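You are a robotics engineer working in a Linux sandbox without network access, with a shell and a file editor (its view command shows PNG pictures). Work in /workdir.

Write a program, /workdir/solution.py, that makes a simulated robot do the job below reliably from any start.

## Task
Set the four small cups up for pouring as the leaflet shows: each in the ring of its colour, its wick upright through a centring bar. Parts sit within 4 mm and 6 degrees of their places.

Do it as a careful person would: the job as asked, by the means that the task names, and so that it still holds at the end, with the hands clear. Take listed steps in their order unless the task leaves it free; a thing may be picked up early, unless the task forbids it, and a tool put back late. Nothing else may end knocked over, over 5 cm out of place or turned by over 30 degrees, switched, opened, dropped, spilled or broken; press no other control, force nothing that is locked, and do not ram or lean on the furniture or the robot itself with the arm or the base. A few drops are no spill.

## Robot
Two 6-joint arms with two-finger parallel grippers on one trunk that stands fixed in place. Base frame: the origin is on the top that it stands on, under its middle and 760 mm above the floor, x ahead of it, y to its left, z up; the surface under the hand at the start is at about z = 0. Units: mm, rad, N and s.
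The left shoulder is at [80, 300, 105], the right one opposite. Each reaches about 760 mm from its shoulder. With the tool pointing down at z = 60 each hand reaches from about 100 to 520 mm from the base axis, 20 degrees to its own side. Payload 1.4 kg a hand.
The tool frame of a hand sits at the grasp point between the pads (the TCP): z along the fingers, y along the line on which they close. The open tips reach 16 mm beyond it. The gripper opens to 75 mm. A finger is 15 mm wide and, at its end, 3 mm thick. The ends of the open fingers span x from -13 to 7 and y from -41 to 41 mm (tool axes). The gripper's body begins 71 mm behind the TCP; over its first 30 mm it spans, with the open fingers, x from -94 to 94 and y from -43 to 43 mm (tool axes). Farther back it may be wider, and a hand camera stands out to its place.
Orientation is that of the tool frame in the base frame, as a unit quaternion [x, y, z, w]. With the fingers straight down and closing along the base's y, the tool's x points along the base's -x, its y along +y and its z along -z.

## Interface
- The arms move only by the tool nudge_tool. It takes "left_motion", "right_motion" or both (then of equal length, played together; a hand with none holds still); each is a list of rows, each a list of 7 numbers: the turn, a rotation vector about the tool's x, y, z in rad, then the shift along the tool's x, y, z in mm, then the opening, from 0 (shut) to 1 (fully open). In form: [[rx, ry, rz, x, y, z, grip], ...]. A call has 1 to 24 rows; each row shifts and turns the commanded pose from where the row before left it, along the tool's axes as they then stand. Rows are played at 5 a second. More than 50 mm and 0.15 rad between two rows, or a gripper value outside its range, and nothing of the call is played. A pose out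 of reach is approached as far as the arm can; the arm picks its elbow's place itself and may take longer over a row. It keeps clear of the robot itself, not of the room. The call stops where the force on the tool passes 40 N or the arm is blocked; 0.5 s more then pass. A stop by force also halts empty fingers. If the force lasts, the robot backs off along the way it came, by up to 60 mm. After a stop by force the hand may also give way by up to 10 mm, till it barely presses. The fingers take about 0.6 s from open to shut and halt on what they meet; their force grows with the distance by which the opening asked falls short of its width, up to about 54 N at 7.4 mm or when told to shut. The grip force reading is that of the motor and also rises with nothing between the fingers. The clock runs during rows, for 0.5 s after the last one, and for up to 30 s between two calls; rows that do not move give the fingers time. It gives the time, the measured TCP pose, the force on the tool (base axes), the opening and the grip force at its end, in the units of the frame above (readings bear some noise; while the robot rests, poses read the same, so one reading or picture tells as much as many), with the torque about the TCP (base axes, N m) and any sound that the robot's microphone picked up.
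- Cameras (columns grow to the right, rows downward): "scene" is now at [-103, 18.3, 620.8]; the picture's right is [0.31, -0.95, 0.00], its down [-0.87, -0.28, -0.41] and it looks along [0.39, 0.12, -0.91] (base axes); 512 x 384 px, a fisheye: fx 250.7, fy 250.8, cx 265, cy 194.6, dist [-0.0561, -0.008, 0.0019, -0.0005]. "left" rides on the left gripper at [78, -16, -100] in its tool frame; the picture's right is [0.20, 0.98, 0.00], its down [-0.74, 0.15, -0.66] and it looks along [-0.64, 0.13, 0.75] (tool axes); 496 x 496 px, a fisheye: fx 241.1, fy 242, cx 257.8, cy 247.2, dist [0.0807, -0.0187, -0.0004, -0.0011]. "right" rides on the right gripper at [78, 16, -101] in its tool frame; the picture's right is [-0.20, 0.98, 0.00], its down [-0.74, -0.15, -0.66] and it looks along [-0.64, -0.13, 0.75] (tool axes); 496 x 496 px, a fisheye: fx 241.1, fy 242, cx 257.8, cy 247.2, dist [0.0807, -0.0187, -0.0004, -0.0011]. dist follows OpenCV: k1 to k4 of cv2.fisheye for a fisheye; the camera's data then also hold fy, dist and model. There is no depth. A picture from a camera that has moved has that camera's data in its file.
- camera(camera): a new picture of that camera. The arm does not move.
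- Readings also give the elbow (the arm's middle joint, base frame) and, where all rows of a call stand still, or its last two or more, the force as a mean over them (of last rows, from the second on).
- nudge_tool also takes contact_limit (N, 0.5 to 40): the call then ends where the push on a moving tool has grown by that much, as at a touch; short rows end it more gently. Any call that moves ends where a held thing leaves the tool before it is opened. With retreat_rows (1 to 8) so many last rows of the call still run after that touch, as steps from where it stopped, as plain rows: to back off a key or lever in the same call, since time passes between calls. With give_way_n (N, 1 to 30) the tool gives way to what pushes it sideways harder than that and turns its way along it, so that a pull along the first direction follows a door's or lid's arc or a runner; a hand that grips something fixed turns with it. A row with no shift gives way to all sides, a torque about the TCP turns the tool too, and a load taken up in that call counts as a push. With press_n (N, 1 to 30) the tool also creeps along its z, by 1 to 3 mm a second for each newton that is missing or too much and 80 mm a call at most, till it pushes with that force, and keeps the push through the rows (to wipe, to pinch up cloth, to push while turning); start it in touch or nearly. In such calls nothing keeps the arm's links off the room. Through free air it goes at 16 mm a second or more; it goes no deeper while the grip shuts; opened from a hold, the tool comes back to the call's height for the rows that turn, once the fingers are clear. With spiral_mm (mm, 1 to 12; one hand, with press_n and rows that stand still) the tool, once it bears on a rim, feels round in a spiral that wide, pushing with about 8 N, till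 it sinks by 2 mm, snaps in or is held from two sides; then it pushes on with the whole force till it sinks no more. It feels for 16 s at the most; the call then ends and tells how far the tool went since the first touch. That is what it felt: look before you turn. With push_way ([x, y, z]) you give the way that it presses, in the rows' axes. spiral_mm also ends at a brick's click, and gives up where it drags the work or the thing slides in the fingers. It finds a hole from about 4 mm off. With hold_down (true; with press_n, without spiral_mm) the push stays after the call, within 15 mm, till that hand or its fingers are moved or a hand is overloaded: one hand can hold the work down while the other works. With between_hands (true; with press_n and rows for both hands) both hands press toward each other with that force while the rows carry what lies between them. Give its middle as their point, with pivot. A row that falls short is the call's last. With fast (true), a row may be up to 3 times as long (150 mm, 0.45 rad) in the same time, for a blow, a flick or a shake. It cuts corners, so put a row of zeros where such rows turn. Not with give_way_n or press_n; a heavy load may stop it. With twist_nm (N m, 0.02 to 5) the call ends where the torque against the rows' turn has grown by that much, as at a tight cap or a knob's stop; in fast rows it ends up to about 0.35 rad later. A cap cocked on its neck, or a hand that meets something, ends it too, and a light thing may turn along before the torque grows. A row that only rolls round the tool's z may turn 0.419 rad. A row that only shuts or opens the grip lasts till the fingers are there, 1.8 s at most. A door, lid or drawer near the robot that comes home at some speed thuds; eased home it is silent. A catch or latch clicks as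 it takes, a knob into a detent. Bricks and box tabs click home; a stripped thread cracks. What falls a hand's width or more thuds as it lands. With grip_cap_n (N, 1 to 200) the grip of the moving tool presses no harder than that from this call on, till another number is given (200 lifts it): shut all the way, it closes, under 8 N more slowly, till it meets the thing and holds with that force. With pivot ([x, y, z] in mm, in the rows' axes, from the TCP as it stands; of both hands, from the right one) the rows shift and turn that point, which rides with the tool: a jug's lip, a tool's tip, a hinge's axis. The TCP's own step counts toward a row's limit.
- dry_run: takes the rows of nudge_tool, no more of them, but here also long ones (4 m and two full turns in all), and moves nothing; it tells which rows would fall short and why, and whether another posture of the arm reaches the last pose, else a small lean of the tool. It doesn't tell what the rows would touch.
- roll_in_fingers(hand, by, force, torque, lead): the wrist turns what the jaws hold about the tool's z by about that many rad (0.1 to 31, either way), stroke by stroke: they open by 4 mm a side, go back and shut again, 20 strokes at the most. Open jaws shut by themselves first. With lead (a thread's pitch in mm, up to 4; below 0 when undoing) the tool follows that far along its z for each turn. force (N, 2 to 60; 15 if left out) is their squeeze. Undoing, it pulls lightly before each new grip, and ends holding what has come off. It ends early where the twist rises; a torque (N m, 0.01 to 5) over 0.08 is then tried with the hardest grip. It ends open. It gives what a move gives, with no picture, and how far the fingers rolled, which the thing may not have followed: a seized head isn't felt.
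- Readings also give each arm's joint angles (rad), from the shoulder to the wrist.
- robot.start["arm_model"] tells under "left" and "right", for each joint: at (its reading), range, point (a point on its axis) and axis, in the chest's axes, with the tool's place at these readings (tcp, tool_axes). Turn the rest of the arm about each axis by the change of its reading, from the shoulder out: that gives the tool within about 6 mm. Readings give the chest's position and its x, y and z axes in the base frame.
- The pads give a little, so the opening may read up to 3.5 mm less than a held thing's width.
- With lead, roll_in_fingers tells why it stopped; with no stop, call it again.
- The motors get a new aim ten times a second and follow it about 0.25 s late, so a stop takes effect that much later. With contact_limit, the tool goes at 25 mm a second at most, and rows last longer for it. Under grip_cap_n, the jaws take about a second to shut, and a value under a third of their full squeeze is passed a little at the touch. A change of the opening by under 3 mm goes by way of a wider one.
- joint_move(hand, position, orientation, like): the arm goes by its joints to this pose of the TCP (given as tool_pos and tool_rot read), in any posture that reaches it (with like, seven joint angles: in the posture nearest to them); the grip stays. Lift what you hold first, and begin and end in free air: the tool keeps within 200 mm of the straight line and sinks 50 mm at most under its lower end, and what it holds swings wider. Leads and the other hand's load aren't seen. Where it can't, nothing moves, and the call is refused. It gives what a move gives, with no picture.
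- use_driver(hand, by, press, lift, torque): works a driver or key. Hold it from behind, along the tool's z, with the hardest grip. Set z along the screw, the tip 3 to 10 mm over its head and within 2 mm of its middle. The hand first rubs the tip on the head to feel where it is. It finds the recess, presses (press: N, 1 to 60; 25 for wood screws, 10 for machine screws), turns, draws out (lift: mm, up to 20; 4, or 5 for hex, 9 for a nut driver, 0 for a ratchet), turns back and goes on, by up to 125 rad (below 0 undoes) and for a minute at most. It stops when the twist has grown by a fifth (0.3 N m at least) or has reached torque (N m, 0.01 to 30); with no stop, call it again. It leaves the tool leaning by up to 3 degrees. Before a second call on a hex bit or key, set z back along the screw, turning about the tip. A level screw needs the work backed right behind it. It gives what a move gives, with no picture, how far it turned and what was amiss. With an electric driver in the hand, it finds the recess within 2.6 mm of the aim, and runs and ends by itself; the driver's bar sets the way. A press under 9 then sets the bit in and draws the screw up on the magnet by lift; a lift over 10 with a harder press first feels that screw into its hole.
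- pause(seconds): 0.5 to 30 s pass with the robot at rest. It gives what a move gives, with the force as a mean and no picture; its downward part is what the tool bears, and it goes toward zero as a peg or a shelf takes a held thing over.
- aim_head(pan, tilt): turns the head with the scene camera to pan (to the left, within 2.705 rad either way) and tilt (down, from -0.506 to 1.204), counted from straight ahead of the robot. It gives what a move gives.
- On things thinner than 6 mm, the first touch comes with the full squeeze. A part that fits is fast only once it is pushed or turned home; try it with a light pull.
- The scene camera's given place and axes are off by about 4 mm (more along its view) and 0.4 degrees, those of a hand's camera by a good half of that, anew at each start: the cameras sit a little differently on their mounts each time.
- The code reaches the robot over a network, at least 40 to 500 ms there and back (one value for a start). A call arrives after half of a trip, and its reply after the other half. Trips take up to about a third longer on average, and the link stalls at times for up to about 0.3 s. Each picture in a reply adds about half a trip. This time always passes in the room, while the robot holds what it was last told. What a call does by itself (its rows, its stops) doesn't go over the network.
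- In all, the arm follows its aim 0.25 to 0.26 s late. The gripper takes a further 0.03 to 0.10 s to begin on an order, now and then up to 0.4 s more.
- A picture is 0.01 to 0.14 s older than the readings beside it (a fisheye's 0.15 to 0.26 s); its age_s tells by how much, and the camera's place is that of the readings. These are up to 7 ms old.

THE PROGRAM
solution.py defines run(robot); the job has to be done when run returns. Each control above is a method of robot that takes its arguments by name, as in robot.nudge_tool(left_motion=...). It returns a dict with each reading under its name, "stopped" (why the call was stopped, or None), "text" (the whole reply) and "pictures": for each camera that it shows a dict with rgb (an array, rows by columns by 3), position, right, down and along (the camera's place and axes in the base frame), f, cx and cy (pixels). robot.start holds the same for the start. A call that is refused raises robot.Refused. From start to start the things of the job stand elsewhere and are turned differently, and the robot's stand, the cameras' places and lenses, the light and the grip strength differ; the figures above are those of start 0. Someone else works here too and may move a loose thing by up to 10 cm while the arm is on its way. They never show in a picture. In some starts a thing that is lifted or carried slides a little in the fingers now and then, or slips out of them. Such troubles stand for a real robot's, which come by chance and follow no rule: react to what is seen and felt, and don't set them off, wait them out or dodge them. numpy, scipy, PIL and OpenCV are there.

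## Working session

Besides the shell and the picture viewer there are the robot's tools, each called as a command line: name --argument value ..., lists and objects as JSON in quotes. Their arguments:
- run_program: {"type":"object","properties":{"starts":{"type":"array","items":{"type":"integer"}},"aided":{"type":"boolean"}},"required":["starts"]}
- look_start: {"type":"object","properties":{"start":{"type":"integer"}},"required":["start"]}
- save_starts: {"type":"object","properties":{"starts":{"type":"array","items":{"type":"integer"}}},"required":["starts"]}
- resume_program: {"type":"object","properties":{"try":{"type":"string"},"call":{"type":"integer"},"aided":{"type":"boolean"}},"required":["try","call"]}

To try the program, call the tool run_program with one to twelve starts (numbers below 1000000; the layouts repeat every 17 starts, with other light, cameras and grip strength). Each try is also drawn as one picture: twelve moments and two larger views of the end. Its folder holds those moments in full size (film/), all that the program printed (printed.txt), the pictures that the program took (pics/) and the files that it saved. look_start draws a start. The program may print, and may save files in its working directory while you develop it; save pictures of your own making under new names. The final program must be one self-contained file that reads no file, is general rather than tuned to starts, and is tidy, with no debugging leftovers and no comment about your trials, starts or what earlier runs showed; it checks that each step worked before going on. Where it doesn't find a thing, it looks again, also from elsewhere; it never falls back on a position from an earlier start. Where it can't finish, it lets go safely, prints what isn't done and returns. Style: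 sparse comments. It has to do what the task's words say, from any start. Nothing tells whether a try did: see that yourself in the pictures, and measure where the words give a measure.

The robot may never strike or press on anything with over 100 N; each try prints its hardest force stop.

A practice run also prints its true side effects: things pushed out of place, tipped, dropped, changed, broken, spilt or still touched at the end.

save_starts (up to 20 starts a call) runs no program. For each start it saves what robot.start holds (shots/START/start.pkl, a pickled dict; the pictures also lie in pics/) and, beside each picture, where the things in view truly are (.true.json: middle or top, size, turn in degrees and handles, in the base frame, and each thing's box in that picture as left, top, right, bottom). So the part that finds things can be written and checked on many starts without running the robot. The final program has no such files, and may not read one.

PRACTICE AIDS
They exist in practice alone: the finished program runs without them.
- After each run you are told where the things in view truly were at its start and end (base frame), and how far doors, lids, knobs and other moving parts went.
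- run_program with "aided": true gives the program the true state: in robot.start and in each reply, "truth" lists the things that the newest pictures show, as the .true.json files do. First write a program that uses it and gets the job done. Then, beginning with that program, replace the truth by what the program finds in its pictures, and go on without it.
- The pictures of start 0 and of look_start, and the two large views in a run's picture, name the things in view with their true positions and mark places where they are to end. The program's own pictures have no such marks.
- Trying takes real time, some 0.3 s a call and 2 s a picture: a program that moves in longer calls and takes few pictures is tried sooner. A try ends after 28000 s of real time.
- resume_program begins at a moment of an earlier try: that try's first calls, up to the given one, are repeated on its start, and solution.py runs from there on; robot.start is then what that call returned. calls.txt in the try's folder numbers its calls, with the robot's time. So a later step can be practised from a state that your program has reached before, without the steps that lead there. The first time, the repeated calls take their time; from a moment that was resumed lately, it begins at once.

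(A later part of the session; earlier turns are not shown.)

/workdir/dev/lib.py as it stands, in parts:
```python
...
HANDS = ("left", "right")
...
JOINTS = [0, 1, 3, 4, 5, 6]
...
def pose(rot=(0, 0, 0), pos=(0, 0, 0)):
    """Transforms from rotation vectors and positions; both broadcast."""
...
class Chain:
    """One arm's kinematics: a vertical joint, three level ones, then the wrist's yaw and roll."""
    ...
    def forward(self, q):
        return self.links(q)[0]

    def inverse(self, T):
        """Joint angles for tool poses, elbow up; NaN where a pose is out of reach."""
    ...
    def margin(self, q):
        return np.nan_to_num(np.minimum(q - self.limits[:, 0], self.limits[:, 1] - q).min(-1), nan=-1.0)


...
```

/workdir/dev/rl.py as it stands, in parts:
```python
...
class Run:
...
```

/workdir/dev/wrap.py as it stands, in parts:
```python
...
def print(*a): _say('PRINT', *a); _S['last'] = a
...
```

```bash
cd /workdir/dev && cat > x5.py <<'E'
from rl import *
import re
for d in sorted(glob.glob('/workdir/runs/013*'),key=lambda s:int(s.split('start')[-1])):
    r=Run(os.path.basename(d)); K={h:Chain(r.start,h) for h in HANDS}; last=-9; shown=0
    cmd={h:K[h].forward(np.array(r.start[h+'_joint angles'])[JOINTS]) for h in HANDS}
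    for i,(name,k,rep) in enumerate(r.calls):
        if name!='nudge_tool': continue
        h='left' if 'left_motion' in k else 'right'; Q=[]
        for row in k[h+'_motion']: cmd[h]=cmd[h]@pose(row[:3],row[3:6]); Q.append(K[h].inverse(cmd[h]))
        Q=np.array(Q); q=np.array(rep[h+'_joint angles'])[JOINTS]
        if rep['stopped']: cmd[h]=K[h].forward(q)
        if 'out of reach' in rep['text']:
            if i-last>25 and shown<2:
                shown+=1; t=[l for l in rep['text'].split('\n') if 'out of reach' in l][0]
                print(d[-7:],i+1,t[:230]); j=np.nanargmin([K[h].margin(x) for x in Q]); print('   rows',len(Q),'worst',j,Q[j],'margin',round(K[h].margin(Q[j]),3),'\n   end cmd',Q[-1],'got',q)
            last=i
print(K['left'].limits.T, K['right'].limits.T)
E
python x5.py
```

```text
_start2 367 left hand out of reach, approached as far as the arm can: row 16 (row 16: the arm would meet the other arm; short by 12.0 mm and 0.035 rad)
   rows 21 worst 15 [ 1.55  0.68  0.89  1.45  1.36 -0.42] margin 0.083 
   end cmd [ 1.55  0.61  1.1   1.26  1.37 -0.41] got [ 1.52  0.65  0.9   1.44  1.38 -0.4 ]
_start3 195 right hand out of reach, approached as far as the arm can: row 22 (row 22: the arm would meet the other arm; short by 4.0 mm and 0.052 rad)
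   rows 23 worst 1 [ 1.03  0.57  0.98  1.34  1.2  -1.5 ] margin 0.192 
   end cmd [1.48 0.64 0.91 1.34 2.08 1.07] got [1.46 0.62 0.93 1.34 2.04 0.99]
_start4 117 left hand out of reach, approached as far as the arm can: row 22 (row 22: the arm can't take that pose from this posture; short by 5.0 mm and 0.017 rad)
   rows 24 worst 22 [ 1.23  0.68  0.46  1.38  1.25 -0.37] margin 0.156 
   end cmd [ 1.23  0.69  0.57  1.31  1.25 -0.37] got [ 1.17  0.69  0.32  1.41  1.2  -0.37]
_start4 155 left hand out of reach, approached as far as the arm can: row 2 (row 2: joint 4 at its end (1 is at the shoulder); short by 12.0 mm and 0.035 rad)
   rows 9 worst 2 [0.44 0.82 0.54 1.43 1.35 0.16] margin 0.107 
   end cmd [0.47 0.8  0.69 1.42 1.49 0.21] got [0.39 0.92 0.28 1.44 1.24 0.16]
_start6 386 right hand out of reach, approached as far as the arm can: row 1 (row 1: the arm would meet the robot's body; short by 12.0 mm and 0.035 rad)
   rows 6 worst 4 [-1.59 -0.29  2.35  0.98  1.61 -0.23] margin 0.56 
   end cmd [-1.59 -0.29  2.35  0.98  1.61 -0.23] got [-1.62 -0.22  2.44  0.82  1.59 -0.27]
start11 179 left hand out of reach, approached as far as the arm can: row 7 (row 7: the arm would meet the robot's body; short by 4.0 mm and 0.0 rad)
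   rows 9 worst 7 [ 1.38 -0.83  2.76  0.6   2.29  0.75] margin 0.296 
   end cmd [ 1.38 -0.83  2.76  0.6   2.29  0.75] got [ 1.37 -0.84  2.69  0.67  2.29  0.75]
start13 153 left hand out of reach, approached as far as the arm can: row 7 (row 7: the arm would meet the robot's body; short by 7.0 mm and 0.105 rad)
   rows 8 worst 6 [-0.43 -0.41  2.3   1.43  1.37  0.17] margin 0.102 
   end cmd [-0.43 -0.41  2.3   1.43  1.37  0.17] got [-0.43 -0.49  2.28  1.44  1.35  0.11]
start14 88 left hand out of reach, approached as far as the arm can: row 5 (row 5: the arm would meet the robot's body; short by 5.0 mm and 0.0 rad)
   rows 10 worst 8 [ 1.31 -0.75  2.9   0.01  1.96  0.25] margin 0.15 
   end cmd [ 1.31 -0.75  2.9   0.01  1.96  0.25] got [ 1.32 -0.8   2.81  0.16  1.97  0.26]
[[-2.58 -1.54  0.03 -1.54  0.03 -2.06]
 [ 3.02  2.06  3.05  1.54  3.11  2.06]] [[-2.58 -1.54  0.03 -1.54  0.03 -2.06]
 [ 3.02  2.06  3.05  1.54  3.11  2.06]]
```

```bash
cd /workdir; ls; wc -l src/*; cat src/a_geom.py src/b_view.py src/c_things.py
```

```text
build.sh
dev
pics
runs
shots
solution.py
src
start0
  172 src/a_geom.py
  235 src/b_view.py
  263 src/c_things.py
  200 src/d_arm.py
   78 src/e_room.py
  189 src/f_world.py
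   90 src/g_plan.py
  422 src/h_job.py
 1649 total
"""Sets four casting cups up for pouring: cups into their rings, then wicks, then centring bars."""
from collections import namedtuple
from copy import copy

import cv2
import numpy as np
from scipy.ndimage import gaussian_filter1d
from scipy.optimize import least_squares
from scipy.spatial.transform import Rotation

HANDS = ("left", "right")
SIDE = {"left": 1, "right": -1}
JOINTS = [0, 1, 3, 4, 5, 6]
X, Y, Z = np.eye(3)

# Sizes in mm. The jig's frame lies on its top, with x from the orange ring to the blue one.
RINGS = {"orange": (-1, 1), "blue": (1, 1), "green": (-1, -1), "pink": (1, -1)}
RING_STEP, RING_R, JIG_HALF, JIG_TOP, POCKET, POCKET_R = 47.0, 35.8, 95.0, 28.0, 18.0, 24.6
RIM_R, RIM_Z = 25.0, 1.1
BOARD_HALF, BOARD_TOP = np.array([100.0, 130.0]), 9.0
CUP_H, CUP_FOOT, CUP_MOUTH, CUP_BEAD, CUP_FLOOR = 62.0, 21.0, 29.4, 1.2, 4.0
WICK_H, WICK_R, TAB_R = 86.0, 1.4, 10.0
BAR_L, BAR_W, BAR_H, BOSS_L, BOSS_H, HOLE_R, FUNNEL_R = 38.0, 8.0, 11.0, 24.0, 3.0, 2.5, 5.5


# ---------------------------------------------------------------- geometry

def unit(v):
    v = np.asarray(v, float)
    return v / (np.linalg.norm(v, axis=-1, keepdims=True) + 1e-12)


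def dot(a, b):
    return (a * b).sum(-1)


def pose(rot=(0, 0, 0), pos=(0, 0, 0)):
    """Transforms from rotation vectors and positions; both broadcast."""
    rot, pos = np.broadcast_arrays(np.asarray(rot, float), np.asarray(pos, float))
    T = np.zeros(rot.shape[:-1] + (4, 4))
    T[..., :3, :3] = Rotation.from_rotvec(rot.reshape(-1, 3).copy()).as_matrix().reshape(rot.shape + (3,))
    T[..., :3, 3] = pos
    T[..., 3, 3] = 1
    return T


def shift(pos):
    T = np.zeros(np.shape(pos)[:-1] + (4, 4)) + np.eye(4)
    T[..., :3, 3] = pos
    return T


def turn(axis, degrees):
    return pose(np.radians(degrees)[..., None] * np.asarray(axis, float))


def about(point, T):
    return shift(point) @ T @ shift(-np.asarray(point))


def from_axes(axes, pos):
    u, _, v = np.linalg.svd(np.array(axes, float).T)
    T = shift(pos)
    T[:3, :3] = u @ v
    return T


def inv(T):
    return np.linalg.inv(T)


def rotvec(T):
    return Rotation.from_matrix(T[..., :3, :3]).as_rotvec()


def spin(T, v):
    return np.asarray(v, float) @ np.swapaxes(T[..., :3, :3], -1, -2)


def apply(T, P):
    P = np.asarray(P, float)
    return spin(T, P) + (T[..., :3, 3] if P.ndim == 1 else T[..., None, :3, 3])


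def angle(a, b):
    return np.degrees(np.arccos(np.clip(dot(unit(a), unit(b)), -1, 1)))


def heading(v):
    return np.degrees(np.arctan2(v[..., 1], v[..., 0]))


def align(a, b):
    """The least rotation that takes direction a to direction b."""
    return turn(unit(np.cross(a, b) + 1e-9 * X), angle(a, b))


def circle(n):
    a = (np.arange(n) + 0.5) * 2 * np.pi / n
    return np.c_[np.cos(a), np.sin(a), np.zeros(n)]


def grid(*axes):
    return np.stack(np.meshgrid(*axes, indexing="ij"), -1).reshape(-1, len(axes)).astype(float)


def ramp(v, low, high):
    return np.clip((v - low) / (high - low), 0, 1)


def tool_pose(pos, yaw, pitch, roll=0.0):
    """Fingers down, then leaning forward by pitch with the camera behind them."""
    return shift(pos) @ turn(Z, yaw) @ turn(Y, 180 - np.asarray(pitch, float)) @ turn(Z, roll)


class Chain:
    """One arm's kinematics: a vertical joint, three level ones, then the wrist's yaw and roll."""

    def __init__(self, start, hand):
        model = start["arm_model"][hand]
        chest = from_axes(start["chest axes"], start["chest position"])
        self.limits = np.array(model["range"])[JOINTS]
        self.zero = np.array(model["at"])[JOINTS]
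        self.point = apply(chest, np.array(model["point"])[JOINTS])
        self.axis = unit(spin(chest, np.array(model["axis"])[JOINTS]))
        self.tool = chest @ from_axes(model["tool_axes"], model["tcp"])
        level = np.array([0, 0, np.pi / 2, 0, np.pi / 2, 0])
        self.tool, self.point, self.axis = self.links(level)
        self.zero = level
        self.base = self.point[0] * [1, 1, 0]
        self.wrist = np.array([self.point[4, 0], self.point[4, 1], self.point[5, 2]])

    def links(self, q):
        """The tool's pose, and a point and the axis of each joint."""
        steps = pose((np.asarray(q) - self.zero)[..., None] * self.axis)
        steps[..., :3, 3] = self.point - (steps[..., :3, :3] @ self.point[..., None])[..., 0]
        T = np.broadcast_to(np.eye(4), steps.shape[:-3] + (4, 4))
        points, axes = [], []
        for j in range(6):
            points.append(apply(T, self.point[j]))
            axes.append(spin(T, self.axis[j]))
            T = T @ steps[..., j, :, :]
        return T @ self.tool, np.stack(points, -2), np.stack(axes, -2)

    def forward(self, q):
        return self.links(q)[0]

    def inverse(self, T):
        """Joint angles for tool poses, elbow up; NaN where a pose is out of reach."""
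        T = T @ inv(self.tool)
        wrist = apply(T, self.wrist) - self.base
        yaw = np.arctan2(wrist[..., 1], wrist[..., 0])
        local = pose(-yaw[..., None] * Z) @ T
        ahead = local[..., :3, 0]
        pitch = np.arctan2(-ahead[..., 2], ahead[..., 0])
        pitch = np.where(pitch < -np.pi / 2, pitch + 2 * np.pi, pitch)
        swing = np.arcsin(np.clip(ahead[..., 1], -1, 1))
        rest = pose(-swing[..., None] * Z) @ pose(-pitch[..., None] * Y) @ local
        roll = np.arctan2(rest[..., 2, 1], rest[..., 1, 1])
        flat = [complex(p[0] - self.base[0], p[2]) for p in (*self.point[1:4], self.wrist)]
        upper, fore, hand = np.diff(flat)
        goal = np.hypot(wrist[..., 0], wrist[..., 1]) + 1j * wrist[..., 2] - flat[0] - hand * np.exp(-1j * pitch)
        cos = (abs(goal) ** 2 + abs(upper) ** 2 - abs(fore) ** 2) / (2 * abs(goal) * abs(upper))
        lift = np.angle(goal) + np.arccos(np.where(abs(cos) < 0.9999, cos, np.nan))
        lean = np.angle(upper) - lift
        bend = np.angle(fore) - np.angle(goal - abs(upper) * np.exp(1j * lift))
        sense = np.sign(self.axis[range(6), [2, 1, 1, 1, 2, 0]])
        q = np.stack([yaw, lean, bend - lean, pitch - bend, swing, roll], -1)
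        return self.zero + sense * ((q + np.pi) % (2 * np.pi) - np.pi)

    def margin(self, q):
        return np.nan_to_num(np.minimum(q - self.limits[:, 0], self.limits[:, 1] - q).min(-1), nan=-1.0)
# The hand cameras' mounts; by joint, the lead that a command needs over friction, bare and under load,
# and the share of that lead by which the drive gives.
MOUNTS = {"left": pose([-0.5991, -0.4881, 1.3039], [78.2, -16.2, -100.3]),
          "right": pose([-0.5147, -0.6330, 1.6901], [78.2, 16.2, -100.3])}
LEAD = np.array([[9, 4, 2, 24, 16, 17], [0, 25, 26, 15, 15, 0]]) / 1000
GIVE = np.array([-0.33, -0.04, -0.02, -0.05, -0.16, -0.1])
FULL = 75.0


def box(low, high, step):
    """Points on the faces of a box."""
    P = grid(*[np.linspace(a, b, int(np.ceil((b - a) / step)) + 1) for a, b in zip(low, high)])
    return P[((P == low) | (P == high)).any(1)]


def hand_parts(hand, width):
    """Convex parts of a hand in its tool frame: two fingers, body, wrist and camera."""
    levels = np.array([16, 11, 6, 0, -7, -14, -22, -30, -38, -46, -54, -62.0])
    backs = np.interp(-levels, [-16, -6, 36, 62], [-3, -13, -47, -92])
    thick = np.interp(-levels, [-16, 14, 55], [3, 7, 24])
    finger = np.vstack([box((b, width / 2, z), (7, width / 2 + t, z), 9) for z, b, t in zip(levels, backs, thick)])
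    wrist = np.vstack([circle(16) * 36 + [-44, 0, z] for z in range(-110, -230, -16)])
    camera = box((64, -31, -128), (96, -1, -94), 11) * [1, SIDE[hand], 1]
    return [finger, finger * [1, -1, 1], box((-94, -45, -101), (10, 45, -68), 14), wrist, camera]


# ---------------------------------------------------------------- pictures

class View:
    """A fisheye picture, its camera's pose, its colour maps and the pixels that nothing known hides."""

    def __init__(self, picture, T):
        self.T = T
        self.holes = []
        self.focal = np.array([picture["f"], picture["fy"]])
        self.middle = np.array([picture["cx"], picture["cy"]])
        self.lens = np.r_[picture["dist"][::-1], 1]
        self.rgb = cv2.GaussianBlur(picture["rgb"].astype(np.float32), (0, 0), 0.5)
        light = self.rgb.mean(-1)
        self.open = cv2.erode(np.float32(cv2.blur(light, (9, 9)) > 6), np.ones((15, 15)))
        red, green, blue = cv2.split(self.rgb / (3 * light[..., None] + 30))
        a, b = red - green, green - blue
        around = cv2.medianBlur(np.uint8(light), 9).astype(np.float32)
        self.maps = {
            "green": ramp(b - a, 0.12, 0.22) * ramp(-a, 0, 0.04) * ramp(a + b, 0, 0.04),
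            "orange": ramp(b, 0.125, 0.19) * ramp(a, -0.02, 0.02),
            "pink": ramp(a - b, 0.035, 0.08) * ramp(-b, -0.01, 0.015) * ramp(a, 0, 0.03) * ramp(-a, -0.26, -0.21),
            "blue": ramp(-a, 0.075, 0.13) * ramp(-b, 0, 0.03) * ramp(b - a, 0.01, 0.04),
            "pale": ramp(-np.hypot(a, b), -0.07, -0.035),
            "slate": ramp(-a - b, -0.04, 0.03),
            "wood": 16 * b,
            "wood spots": 16 * (b - cv2.blur(b, (25, 25))) * (a > 0) * (b > 0.06),
            "thin": 6 * np.abs(light - around) / (around + 20),
            "shade": -2 * np.log(light + 15),
        }

    @property
    def eye(self):
        return self.T[:3, 3]

    def project(self, P):
        c = (P - self.eye) @ self.T[:3, :3]
        r = np.hypot(c[..., 0], c[..., 1]) + 1e-9
        t = np.arctan2(r, c[..., 2])
        t *= np.polyval(self.lens, np.minimum(t * t, 2))
        return self.middle + self.focal * c[..., :2] * (t / r)[..., None]

    def rays(self, uv):
        d = (uv - self.middle) / self.focal
        r = t = np.linalg.norm(d, axis=-1, keepdims=True) + 1e-9
        for _ in range(8):
            t = r / np.polyval(self.lens, t * t)
        return spin(self.T, np.concatenate([d * np.sin(t) / r, np.cos(t)], -1))

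    def on_level(self, uv, z):
        rays = self.rays(uv)
        return self.eye + rays * ((z - self.eye[2]) / np.minimum(rays[..., 2], -0.02))[..., None]

    def sample(self, image, uv):
        image = self.maps[image] if isinstance(image, str) else image
        n = uv.size // 2
        table = np.resize(np.float32(uv), (n // 1024 + 1, 1024, 2))
        values = cv2.remap(image, table, None, cv2.INTER_LINEAR)
        return values.reshape((-1,) + image.shape[2:])[:n].reshape(uv.shape[:-1] + image.shape[2:])

    def probe(self, image, P):
        """An image's values at points in the room, and whether the points are in sight."""
        uv = self.project(P)
        return self.sample(image, uv), self.sample(self.open, uv) * ~self.buried(P)

    def buried(self, P):
        """Whether points lie so deep in a round hole that its rim hides them."""
        hidden = np.zeros(P.shape[:-1], bool)
        for middle, radius in self.holes:
            depth = middle[2] - P[..., 2:]
            crossing = P + (self.eye - P) * depth / (self.eye[2] - P[..., 2:])
            hidden |= ((depth[..., 0] > 0) & (np.linalg.norm((P - middle)[..., :2], axis=-1) < radius + 0.5)
                       & (np.linalg.norm(crossing - middle, axis=-1) > radius - 1.5))
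        return hidden

    def seen_from(self, T):
        view = copy(self)
        view.T = T
        return view

    def narrowed(self, share):
        """This view as if the room were widened along y, so that what is pressed to that share looks whole."""
        T = self.T.copy()
        T[1] *= [share, share, share, 1 / share]
        return self.seen_from(T)

    def without(self, parts, margin=2):
        """This view with the outlines of convex parts blanked."""
        view = copy(self)
        view.open = self.open.copy()
        for P in parts:
            P = P[(P - self.eye) @ self.T[:3, 2] > 5]
            if len(P) > 2:
                outline = cv2.convexHull(np.int32(np.round(self.project(P))))
                cv2.fillConvexPoly(view.open, outline, 0)
                cv2.polylines(view.open, [outline], True, 0, 2 * margin)
        return view


def ridge(middle, left, right):
    """How far a colour stands out from both of its neighbours, as a share of their brightness."""
    return np.sqrt(np.maximum(dot(middle - left, middle - right), 0)) / ((left + right).mean(-1) / 2 + 25)


def find_edges(view, P, along, out, cue, reach):
    """For points on a model's edges: the picture's matching edge point, the normal and a weight."""
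    uv = view.project(P)
    tangent = unit(view.project(P + 0.1 * along) - uv)
    normal = tangent[:, ::-1] * [1, -1]
    normal *= np.where(dot(view.project(P + 0.1 * out) - uv, normal) < 0, -1, 1)[:, None]
    steps = np.arange(-reach - 5, reach + 5.1, 0.5)
    line = uv[:, None] + steps[:, None] * normal[:, None]
    rgb = sum(view.sample(view.rgb, line + k * tangent[:, None]) for k in (-1, 0, 1)) / 3
    if cue == "ridge":
        half = np.clip(WICK_R * view.focal[0] / np.linalg.norm(P - view.eye, axis=1).mean(), 0.5, 3)
        rgb = gaussian_filter1d(rgb, half, axis=1)
        gap = int(2 * half + 3.5)
        response = strength = ridge(rgb, np.roll(rgb, gap, 1), np.roll(rgb, -gap, 1))
    else:
        response = np.linalg.norm(gaussian_filter1d(rgb, 1.3, axis=1, order=1), axis=-1)
        strength = 5 * response / (rgb.mean((1, 2))[:, None] + 25)
    strength = strength / (strength + 0.08)
    if cue in view.maps:
        value = view.sample(cue, line)
        strength = strength * ramp(np.roll(value, 4, 1) - np.roll(value, -4, 1), 0.03, 0.35)
    before, after = np.roll(response, 1, 1), np.roll(response, -1, 1)
    clear = view.sample(view.open, line) > 0.9
    strength = strength * (response >= before) * (response > after) * (np.abs(steps) <= reach) * clear
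    pick = np.arange(len(P)), np.argmax(strength * np.exp(-(steps / reach) ** 2), 1)
    fine = 0.25 * (before - after)[pick] / np.minimum((before + after - 2 * response)[pick], -1e-6)
    seen = clear[:, len(steps) // 2]
    return uv + normal * (steps[pick[1]] + np.clip(fine, -0.3, 0.3))[:, None], normal, strength[pick] * seen, seen


Fit = namedtuple("Fit", "T support seen information")


def fit_edges(sights, T, slack, pivot=None, reaches=(6, 4, 3, 2, 2)):
    """Fits a pose to edges in pictures.

    sights lists (thing, its pose in the fitted frame, view); slack is T's spread in mm and in degrees about pivot.
    """
    pivot = apply(T, sights[0][0].middle) if pivot is None else pivot
    scale = np.r_[slack[:3], np.radians(slack[3:])]

    def moved(x):
        return about(pivot, pose((x * scale)[..., 3:], (x * scale)[..., :3])) @ T

    x = np.zeros(6)
    for reach in reaches:
        matches = []
        for thing, seat, view in sights:
            now = moved(x) @ seat
            for P, along, out, cue, weight in thing.edges(apply(inv(now), view.eye)):
< truncated lines 371-414 >
...weight > 0)[:, ::-1]
    close = np.linalg.norm(view.on_level(uv, thing.middle[2])[:, :2] - near[:2], axis=1) < radius + 60
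    if not close.any():
        return np.zeros((0, 4, 4))
    chance = np.float64(weight[weight > 0][close])
    uv = rng.choice(uv[close], count, p=chance / chance.sum())
    T = turn(Z, rng.uniform(0, 360, count)) @ rng.choice(thing.rests, count)
    spots = rng.choice(thing.spots, count)[:, None]
    for _ in range(3):
        P = apply(T, spots)[:, 0]
        T[:, :3, 3] += view.on_level(uv, P[:, 2]) - P
        T = settle(T)
    return T[np.linalg.norm(apply(T, thing.middle)[:, :2] - near[:2], axis=1) < radius]
# ---------------------------------------------------------------- things

def grasps_at(point, pitches, contact, price):
    """Tool poses in a thing's frame that put a point of the tool on a point of the thing, and their prices."""
    return tool_pose(point, 0, pitches) @ shift(-np.asarray(contact, float)), np.full(len(pitches), price)


def joined(*tables):
    return tuple(map(np.concatenate, zip(*tables)))


class Thing:
    """A model: middle, hull, resting poses, a coarse score in a picture and edges for a fine fit.

    A loose thing also has grasps with prices, turns that leave it the same, openings before and after a grip,
    the grip's force, its place in a ring, the height to hover over that, the number and slant of the views that
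    show it there, and stays: ways to let go of it, each with how it then lies.
    """
    rests = np.eye(4)[None]
    turns = turn(Z, np.arange(0, 360, 15))
    spread = np.array([4, 4, 0, 8, 8, 10])
    sides, slant = 1, 42
    T, sure, ring, tries = None, False, None, 0

    @property
    def centre(self):
        return apply(self.T, self.middle)

    @property
    def outline(self):
        return apply(self.T, self.hull)

    def squared(self, T):
        """The pose of a leaning round thing, turned about its own axis until its y is level."""
        return T @ turn(Z, heading(T[2, :2])) if T[2, 2] < 0.995 and len(self.turns) > 2 else T

    def closed(self, tool):
        return 0

    def likelihood(self, T):
        up = T[..., 2, None, :3]
        return -0.06 * ramp(angle(up, self.rests[:, 2, :3]).min(-1), 0, 10)


def facing(T, view):
    """Round things turned about their own z so that x points toward the camera, and the camera in that frame."""
    eye = ((view.eye - T[:, :3, 3])[:, None] @ T[:, :3, :3])[:, 0]
    return T @ turn(Z, heading(eye)), np.c_[np.hypot(eye[:, 0], eye[:, 1]), np.zeros(len(eye)), eye[:, 2]]


class Jig(Thing):
    name, seed, middle, spread = "jig", "green", np.zeros(3), np.array([6, 6, 0, 0, 0, 5])
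    rings = {colour: RING_STEP * np.array([*corner, 0]) for colour, corner in RINGS.items()}
    hull = box((-JIG_HALF, -JIG_HALF, -JIG_TOP), (JIG_HALF, JIG_HALF, 0), 64)
    spots = rings["green"] + circle(24) * (RING_R - 4)

    def score(self, view, T):
        found = [view.probe(colour, apply(T, at + circle(12) * (RING_R - 4))) for colour, at in self.rings.items()]
        (inner, seen), (outer, also) = (view.probe("shade", apply(T, np.vstack([at + circle(10) * r for at in self.rings.values()])))
                                        for r in (POCKET_R - 3, POCKET_R + 5))
        pockets = (np.tanh(inner - outer) * seen * also).mean(-1)
        return 0.6 * np.mean([(value * seen).mean(-1) for value, seen in found], 0) + 0.5 * pockets

    def edges(self, eye):
        out, sides = circle(40), np.repeat([X, -X, Y, -Y], 12, 0)
        border = (JIG_HALF - 0.4) * (sides + np.cross(Z, sides) * np.tile(np.linspace(-0.85, 0.85, 12), 4)[:, None])
        groups = [(border - 0.4 * Z, np.cross(Z, sides), sides, None, 0.4)]
        for colour, at in self.rings.items():
            groups += [(at + out * RING_R, np.cross(Z, out), out if colour in ("orange", "green") else -out, "wood", 1.0),
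                       (at + out * RIM_R - RIM_Z * Z, np.cross(Z, out), out, "shade", 0.3)]
        return groups


class Board(Thing):
    name, seed, middle, spread = "board", "slate", np.zeros(3), np.array([15, 15, 0, 0, 0, 8])
    hull = box((*-BOARD_HALF, -BOARD_TOP), (*BOARD_HALF, 0), 70)
    spots = grid(np.linspace(-0.8, 0.8, 5), np.linspace(-0.8, 0.8, 5), [0]) * [*BOARD_HALF, 0]
    out = np.repeat([X, -X, Y, -Y], 14, 0)
    border = (out + np.cross(Z, out) * np.tile(np.linspace(-0.92, 0.92, 14), 4)[:, None]) * [*BOARD_HALF, 0]

    def score(self, view, T):
        inner, seen = view.probe("slate", apply(T, np.vstack([self.border[::2] - 7 * self.out[::2], self.spots])))
        outer, also = view.probe("slate", apply(T, self.border[::2] + 9 * self.out[::2]))
        return ((1.5 * inner - 0.5) * seen).mean(-1) - 0.7 * (outer * also).mean(-1)

    def edges(self, eye):
        return [(self.border, np.cross(Z, self.out), self.out, "slate", 1.0)]


class Cup(Thing):
    middle = CUP_H / 2 * Z
    taper = (CUP_MOUTH - CUP_FOOT) / CUP_H
    rests = turn(Y, [0, 0, 83, 83, 83, 180, 17, 57])
    hull = np.vstack([circle(20) * r + h * Z for r, h in
                      np.linspace((CUP_FOOT + 0.4, 0), (CUP_MOUTH + 0.4, CUP_H), 4)])
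    spots = hull[20:60]
    bead = np.stack([np.roll(circle(24), k, 0) * r + h * Z for k in (0, 1) for r in (CUP_MOUTH - 1, CUP_MOUTH + 1)
                     for h in (CUP_H - 2, CUP_H)], 1)
    grasps, prices = joined(*[grasps_at(height * Z, np.arange(-180, 180, 7.5), [-3, 0, 0], price)
                              for height, price in ((47, 0), (36, 0.4), (22, 1.5))])
    opening, parting, force = FULL, FULL, 4
    place, hover = -POCKET * Z, POCKET + 12
    stays = [(R, R) for R in (np.eye(4), *turn(Z, np.arange(0, 360, 45)) @ turn(Y, 83))]
    least_score, least_support = 0.25, 0.44

    def __init__(self, colour):
        self.colour = self.seed = colour
        self.name = colour + " cup"

    def closed(self, tool):
        """The cup is soft, so the fingers are never told to close much further than it takes to hold it."""
        return 2 * (CUP_FOOT + self.taper * apply(inv(self.T), tool[:3, 3])[2]) - 10.5

    def wall(self, degrees, height):
        out = spin(turn(Z, degrees), X)
        return out * (CUP_FOOT + self.taper * height)[..., None] + height[..., None] * Z, unit(out - self.taper * Z)

    def score(self, view, T):
        T, eye = facing(T, view)
        P, normal = self.wall(*grid([-70, -42, -14, 14, 42, 70], [5, 21, 38, 54]).T)
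        tint, seen = view.probe(self.colour, apply(T, P))
        wall = np.maximum(dot(unit(eye[:, None] - P), normal), 0) * (tint - 0.45) * seen
        above = eye[:, 2, None, None] > CUP_H / 2
        P = np.vstack([circle(8), circle(3) * 0.4]) * np.where(above, CUP_MOUTH - 4, CUP_FOOT - 4) + above * CUP_H * Z
        pale, seen = view.probe("pale", apply(T, P))
        end = np.abs(unit(eye[:, None] - P)[..., 2]) * (pale - 0.6) * seen
        return 2.5 * wall.mean(-1) + end.mean(-1) * np.where(above[:, 0, 0], 0.9, 0.5)

    def edges(self, eye):
        out = circle(44)
        along = np.cross(Z, out)
        limit = (CUP_FOOT + self.taper * eye[2]) / (np.hypot(*eye[:2]) + 1e-6)
        front = out @ unit(eye * [1, 1, 0]) > limit + 0.08
        back = out @ unit(eye * [1, 1, 0]) < limit - 0.08
        bead = out * CUP_MOUTH + (CUP_H - CUP_BEAD) * Z
        side = unit(np.cross(eye - bead, along))
        side *= np.sign(dot(side, out * np.sign(eye[2] - CUP_H) - front[:, None] * Z))[:, None]
        rim, foot = bead + CUP_BEAD * side, out * CUP_FOOT
        groups = [(rim[front], along[front], -side[front], self.colour, 1.0),
                  (foot[front], along[front], -Z, self.colour, 0.7)]
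        if eye[2] > CUP_H:
            groups.append((rim[~front], along[~front], side[~front], None, 1.0))
        if eye[2] < 0:
            groups.append((foot[back], along[back], out[back], None, 0.7))
        if abs(limit) < 0.8:
            P, normal = self.wall(*grid(heading(eye) + np.degrees(np.arccos(limit)) * np.array([-1, 1]),
                                        np.linspace(4, 50, 9)).T)
            groups.append((P, unit(Z + self.taper * normal), normal, self.colour, 1.0))
        return groups


class Wick(Thing):
    name, seed, middle = "wick", "thin", WICK_H / 2 * Z
    rests = turn(Y, [0, 0, 0, 95.7])
    spots = np.linspace(10, WICK_H, 20)[:, None] * Z
    hull = np.vstack([circle(12) * TAB_R, *[circle(3) * WICK_R + P for P in spots[::-2]]])
    grasps, prices = joined(grasps_at(73 * Z, np.arange(-30, 61, 5), [2, 0, 8], 0),
                            grasps_at(80 * Z, np.arange(-60, 61, 7.5), [2, 0, 11], 1),
                            grasps_at(28 * Z, np.r_[-80:-34:5, 35:81:5], [2, 0, 12.8], 1))
    opening, parting, force = 24, 20, 12
    sides, slant = 2, 62
    place, hover = (CUP_FLOOR - POCKET) * Z, CUP_H + 8
    stays = [(np.eye(4), np.eye(4))]
    least_score, least_support = 0.45, 0.45

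    def score(self, view, T):
        T, eye = facing(T, view)
        stem = np.r_[np.linspace(12, WICK_H - 2, 12), WICK_H + 5, WICK_H + 9][:, None] * Z
        gap = (WICK_R + 2.2 * np.linalg.norm(eye, axis=1) / view.focal[0])[:, None, None] * Y
        middle, seen = view.probe(view.rgb, apply(T, stem))
        sides = [view.probe(view.rgb, apply(T, stem + k * gap))[0] for k in (-1, 1)]
        line = (np.tanh(ridge(middle, *sides) / 0.16) - 0.15) * seen
        inner, seen = view.probe(view.rgb, apply(T, circle(8) * (TAB_R - 3)))
        outer = view.probe(view.rgb, apply(T, circle(8) * (TAB_R + 3)))[0]
        tab = np.tanh(np.linalg.norm(inner - outer, axis=-1) / (outer.mean(-1) + 25) / 0.2) * seen
        return 0.8 * line[:, :12].mean(-1) - 0.15 * line[:, 12:].mean(-1) + 0.35 * np.sort(tab)[:, :6].mean(-1)

    def edges(self, eye):
        across, out = unit(np.cross(eye, Z)), circle(24)
        return [(np.linspace(14, WICK_H - 3, 24)[:, None] * Z, Z, across, "ridge", 1.0),
                (WICK_H * Z[None] - unit(eye * [1, 1, 0]) * WICK_R / 2, across, Z, None, 3.0),
                (out * TAB_R + 0.3 * Z, np.cross(Z, out), out, None, 0.6)]


class Bar(Thing):
    name, seed, middle = "bar", "wood spots", np.array([0, 0, 6.0])
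    rests = turn(X, [0, 0, 0, 0, 90, 180])
    spots = grid(np.linspace(-34, 34, 18), [-3, 3], [7])
    profile = np.array([[-BAR_L, 0, BAR_H], [BAR_L, 0, BAR_H], [BAR_L, 0, BOSS_H], [BOSS_L, 0, BOSS_H],
                        [BOSS_L, 0, 0], [-BOSS_L, 0, 0], [-BOSS_L, 0, BOSS_H], [-BAR_L, 0, BOSS_H]])
    hull = np.vstack([grid(np.linspace(-BAR_L, BAR_L, 9), [-BAR_W, BAR_W], [BOSS_H, BAR_H]),
                      grid(np.linspace(-BOSS_L, BOSS_L, 7), [-BAR_W, BAR_W], [0])])
    turns = turn(Z, [0, 180])
    grasps, prices = joined(*[grasps_at([5 + 8.5 * np.tan(np.radians(pitch)) + aside, 0, 2], [pitch],
                                        [7 if pitch >= 0 else 5.5, 0, 16 if pitch >= 0 else 18], abs(aside) / 12)
                              for pitch in np.arange(-10, 46, 5) for aside in (0, -14, 12)])
    edgewise = grasps_at([-3, 0, 1], np.arange(0, 41, 8), [7, 0, 16], 0.5)
    grasps, prices = joined((grasps, prices), *[(shift(6 * Z) @ R @ G, price) for R, (G, price) in zip(
        turn(X, -90) @ turns, [edgewise] * 2)])
    opening, parting, force = 32, 25, 15
    place, hover = (CUP_H - POCKET - BOSS_H) * Z, WICK_H + CUP_FLOOR + BOSS_H - CUP_H + 9
    stays = [(R @ turn(X, tip), R) for R in turn(Z, np.arange(0, 360, 30)) for tip in (0, 33)]
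    least_score, least_support = 0.5, 0.42

    def score(self, view, T):
        eye = unit(((view.eye - apply(T, self.middle))[:, None] @ T[:, :3, :3]))
        across = unit(np.cross(eye, X))
        blur = 1.6 * np.linalg.norm(view.eye - T[:, :3, 3], axis=1)[:, None, None] / view.focal[0] + 0.5
        half = (np.abs(across) @ [0, BAR_W, 4.8])[..., None]
        axis = np.linspace(-32, 32, 8)[:, None] * X + 6.3 * Z
        ends = np.array([[-1], [1]]) * X
        stretch = blur / np.maximum(np.linalg.norm(eye[..., 1:], axis=-1, keepdims=True), 0.3) + 3 * np.abs(eye[..., :1])
        steps = []
        for P, out, gap in ((axis + across * half, across, blur), (axis - across * half, -across, blur),
                            (ends * BAR_L + 7 * Z, ends, stretch)):
            inner, seen = view.probe("wood", apply(T, P - gap * out))
            outer, also = view.probe("wood", apply(T, P + gap * out))
            steps.append((np.tanh(2 * (inner - outer)) * seen * also).mean(-1))
        face = np.where(eye[..., 2:] > 0, BAR_H, 0) * Z
        shade, seen = view.probe("shade", apply(T, face + np.array([0, -10, 10])[:, None] * X))
        hole = np.tanh(shade[:, 0] - shade[:, 1:].max(-1)) * seen.min(-1) * ramp(np.abs(eye[:, 0, 2]), 0.1, 0.4)
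        return 0.2 * (steps[0] + steps[1]) + 0.2 * np.minimum(steps[0], steps[1]) + 0.25 * steps[2] + 0.3 * hole

    def edges(self, eye):
        corners = self.profile
        runs = np.roll(corners, -1, 0) - corners
        normals = unit(np.cross(runs, Y))
        lines = [(corner + k * BAR_W * Y, run, normal, k * Y)
                 for corner, run, normal in zip(corners, runs, normals) for k in (-1, 1)]
        lines += [(corners[i] - BAR_W * Y, 2 * BAR_W * Y, normals[i], normals[i - 1]) for i in (0, 1, 2, 4, 5, 7)]
        rows = []
        for start, run, first, second in lines:
            count = int(np.ceil(np.linalg.norm(run) / 3.5))
            rows += [(start + run * (i + 0.5) / count, unit(run), first, second) for i in range(count)]
        P, along, first, second = np.swapaxes(rows, 0, 1)
        sight = unit(eye - P)
        way = np.abs(P + np.arange(2, 20, 2)[:, None, None] * sight - BAR_H * Z)
        sunk = (P + np.arange(2, 20, 2)[:, None, None] * sight)[..., 2] < BAR_H
        hidden = (sunk & (way[..., 1] < BAR_W) & (way[..., 0] < BAR_L)
                  & (way[..., 2] < np.where(way[..., 0] < BOSS_L, BAR_H, BAR_H - BOSS_H))).any(0)
        one, two = dot(sight, first), dot(sight, second)
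        outline = (one * two < 0) & ~hidden
        crease = (np.minimum(one, two) > 0.2) & ~hidden
        out = circle(14)
        groups = [(P[outline], along[outline], (first + second)[outline], cue, weight) for cue, weight in (("wood", 0.3), (None, 0.7))]
        groups.append((P[crease], along[crease], first[crease], None, 0.3))
        if abs(unit(eye - self.middle)[2]) > 0.25:
            hole = out * HOLE_R + BAR_H * Z if eye[2] > 0 else out * FUNNEL_R
            groups.append((hole, np.cross(Z, out), out, "shade", 0.8))
        return groups


class Fingers(Thing):
    """The outer edges and ends of the open fingers, by which a camera's place on its hand is found."""
    middle = np.zeros(3)
    edge = np.linspace([8.4, 38.6, 13], [8.4, 43.2, -12], 12)
    end = np.array([[5.6, 39.0, 16]])

    def edges(self, eye):
        along = unit(self.edge[-1] - self.edge[0])
        return [group for k in (1, -1) for group in (
            (self.edge * [1, k, 1], along * [1, k, 1], k * Y, "shade", 1.0),
            (self.end * [1, k, 1], Y, Z, "shade", 4.0))]
```

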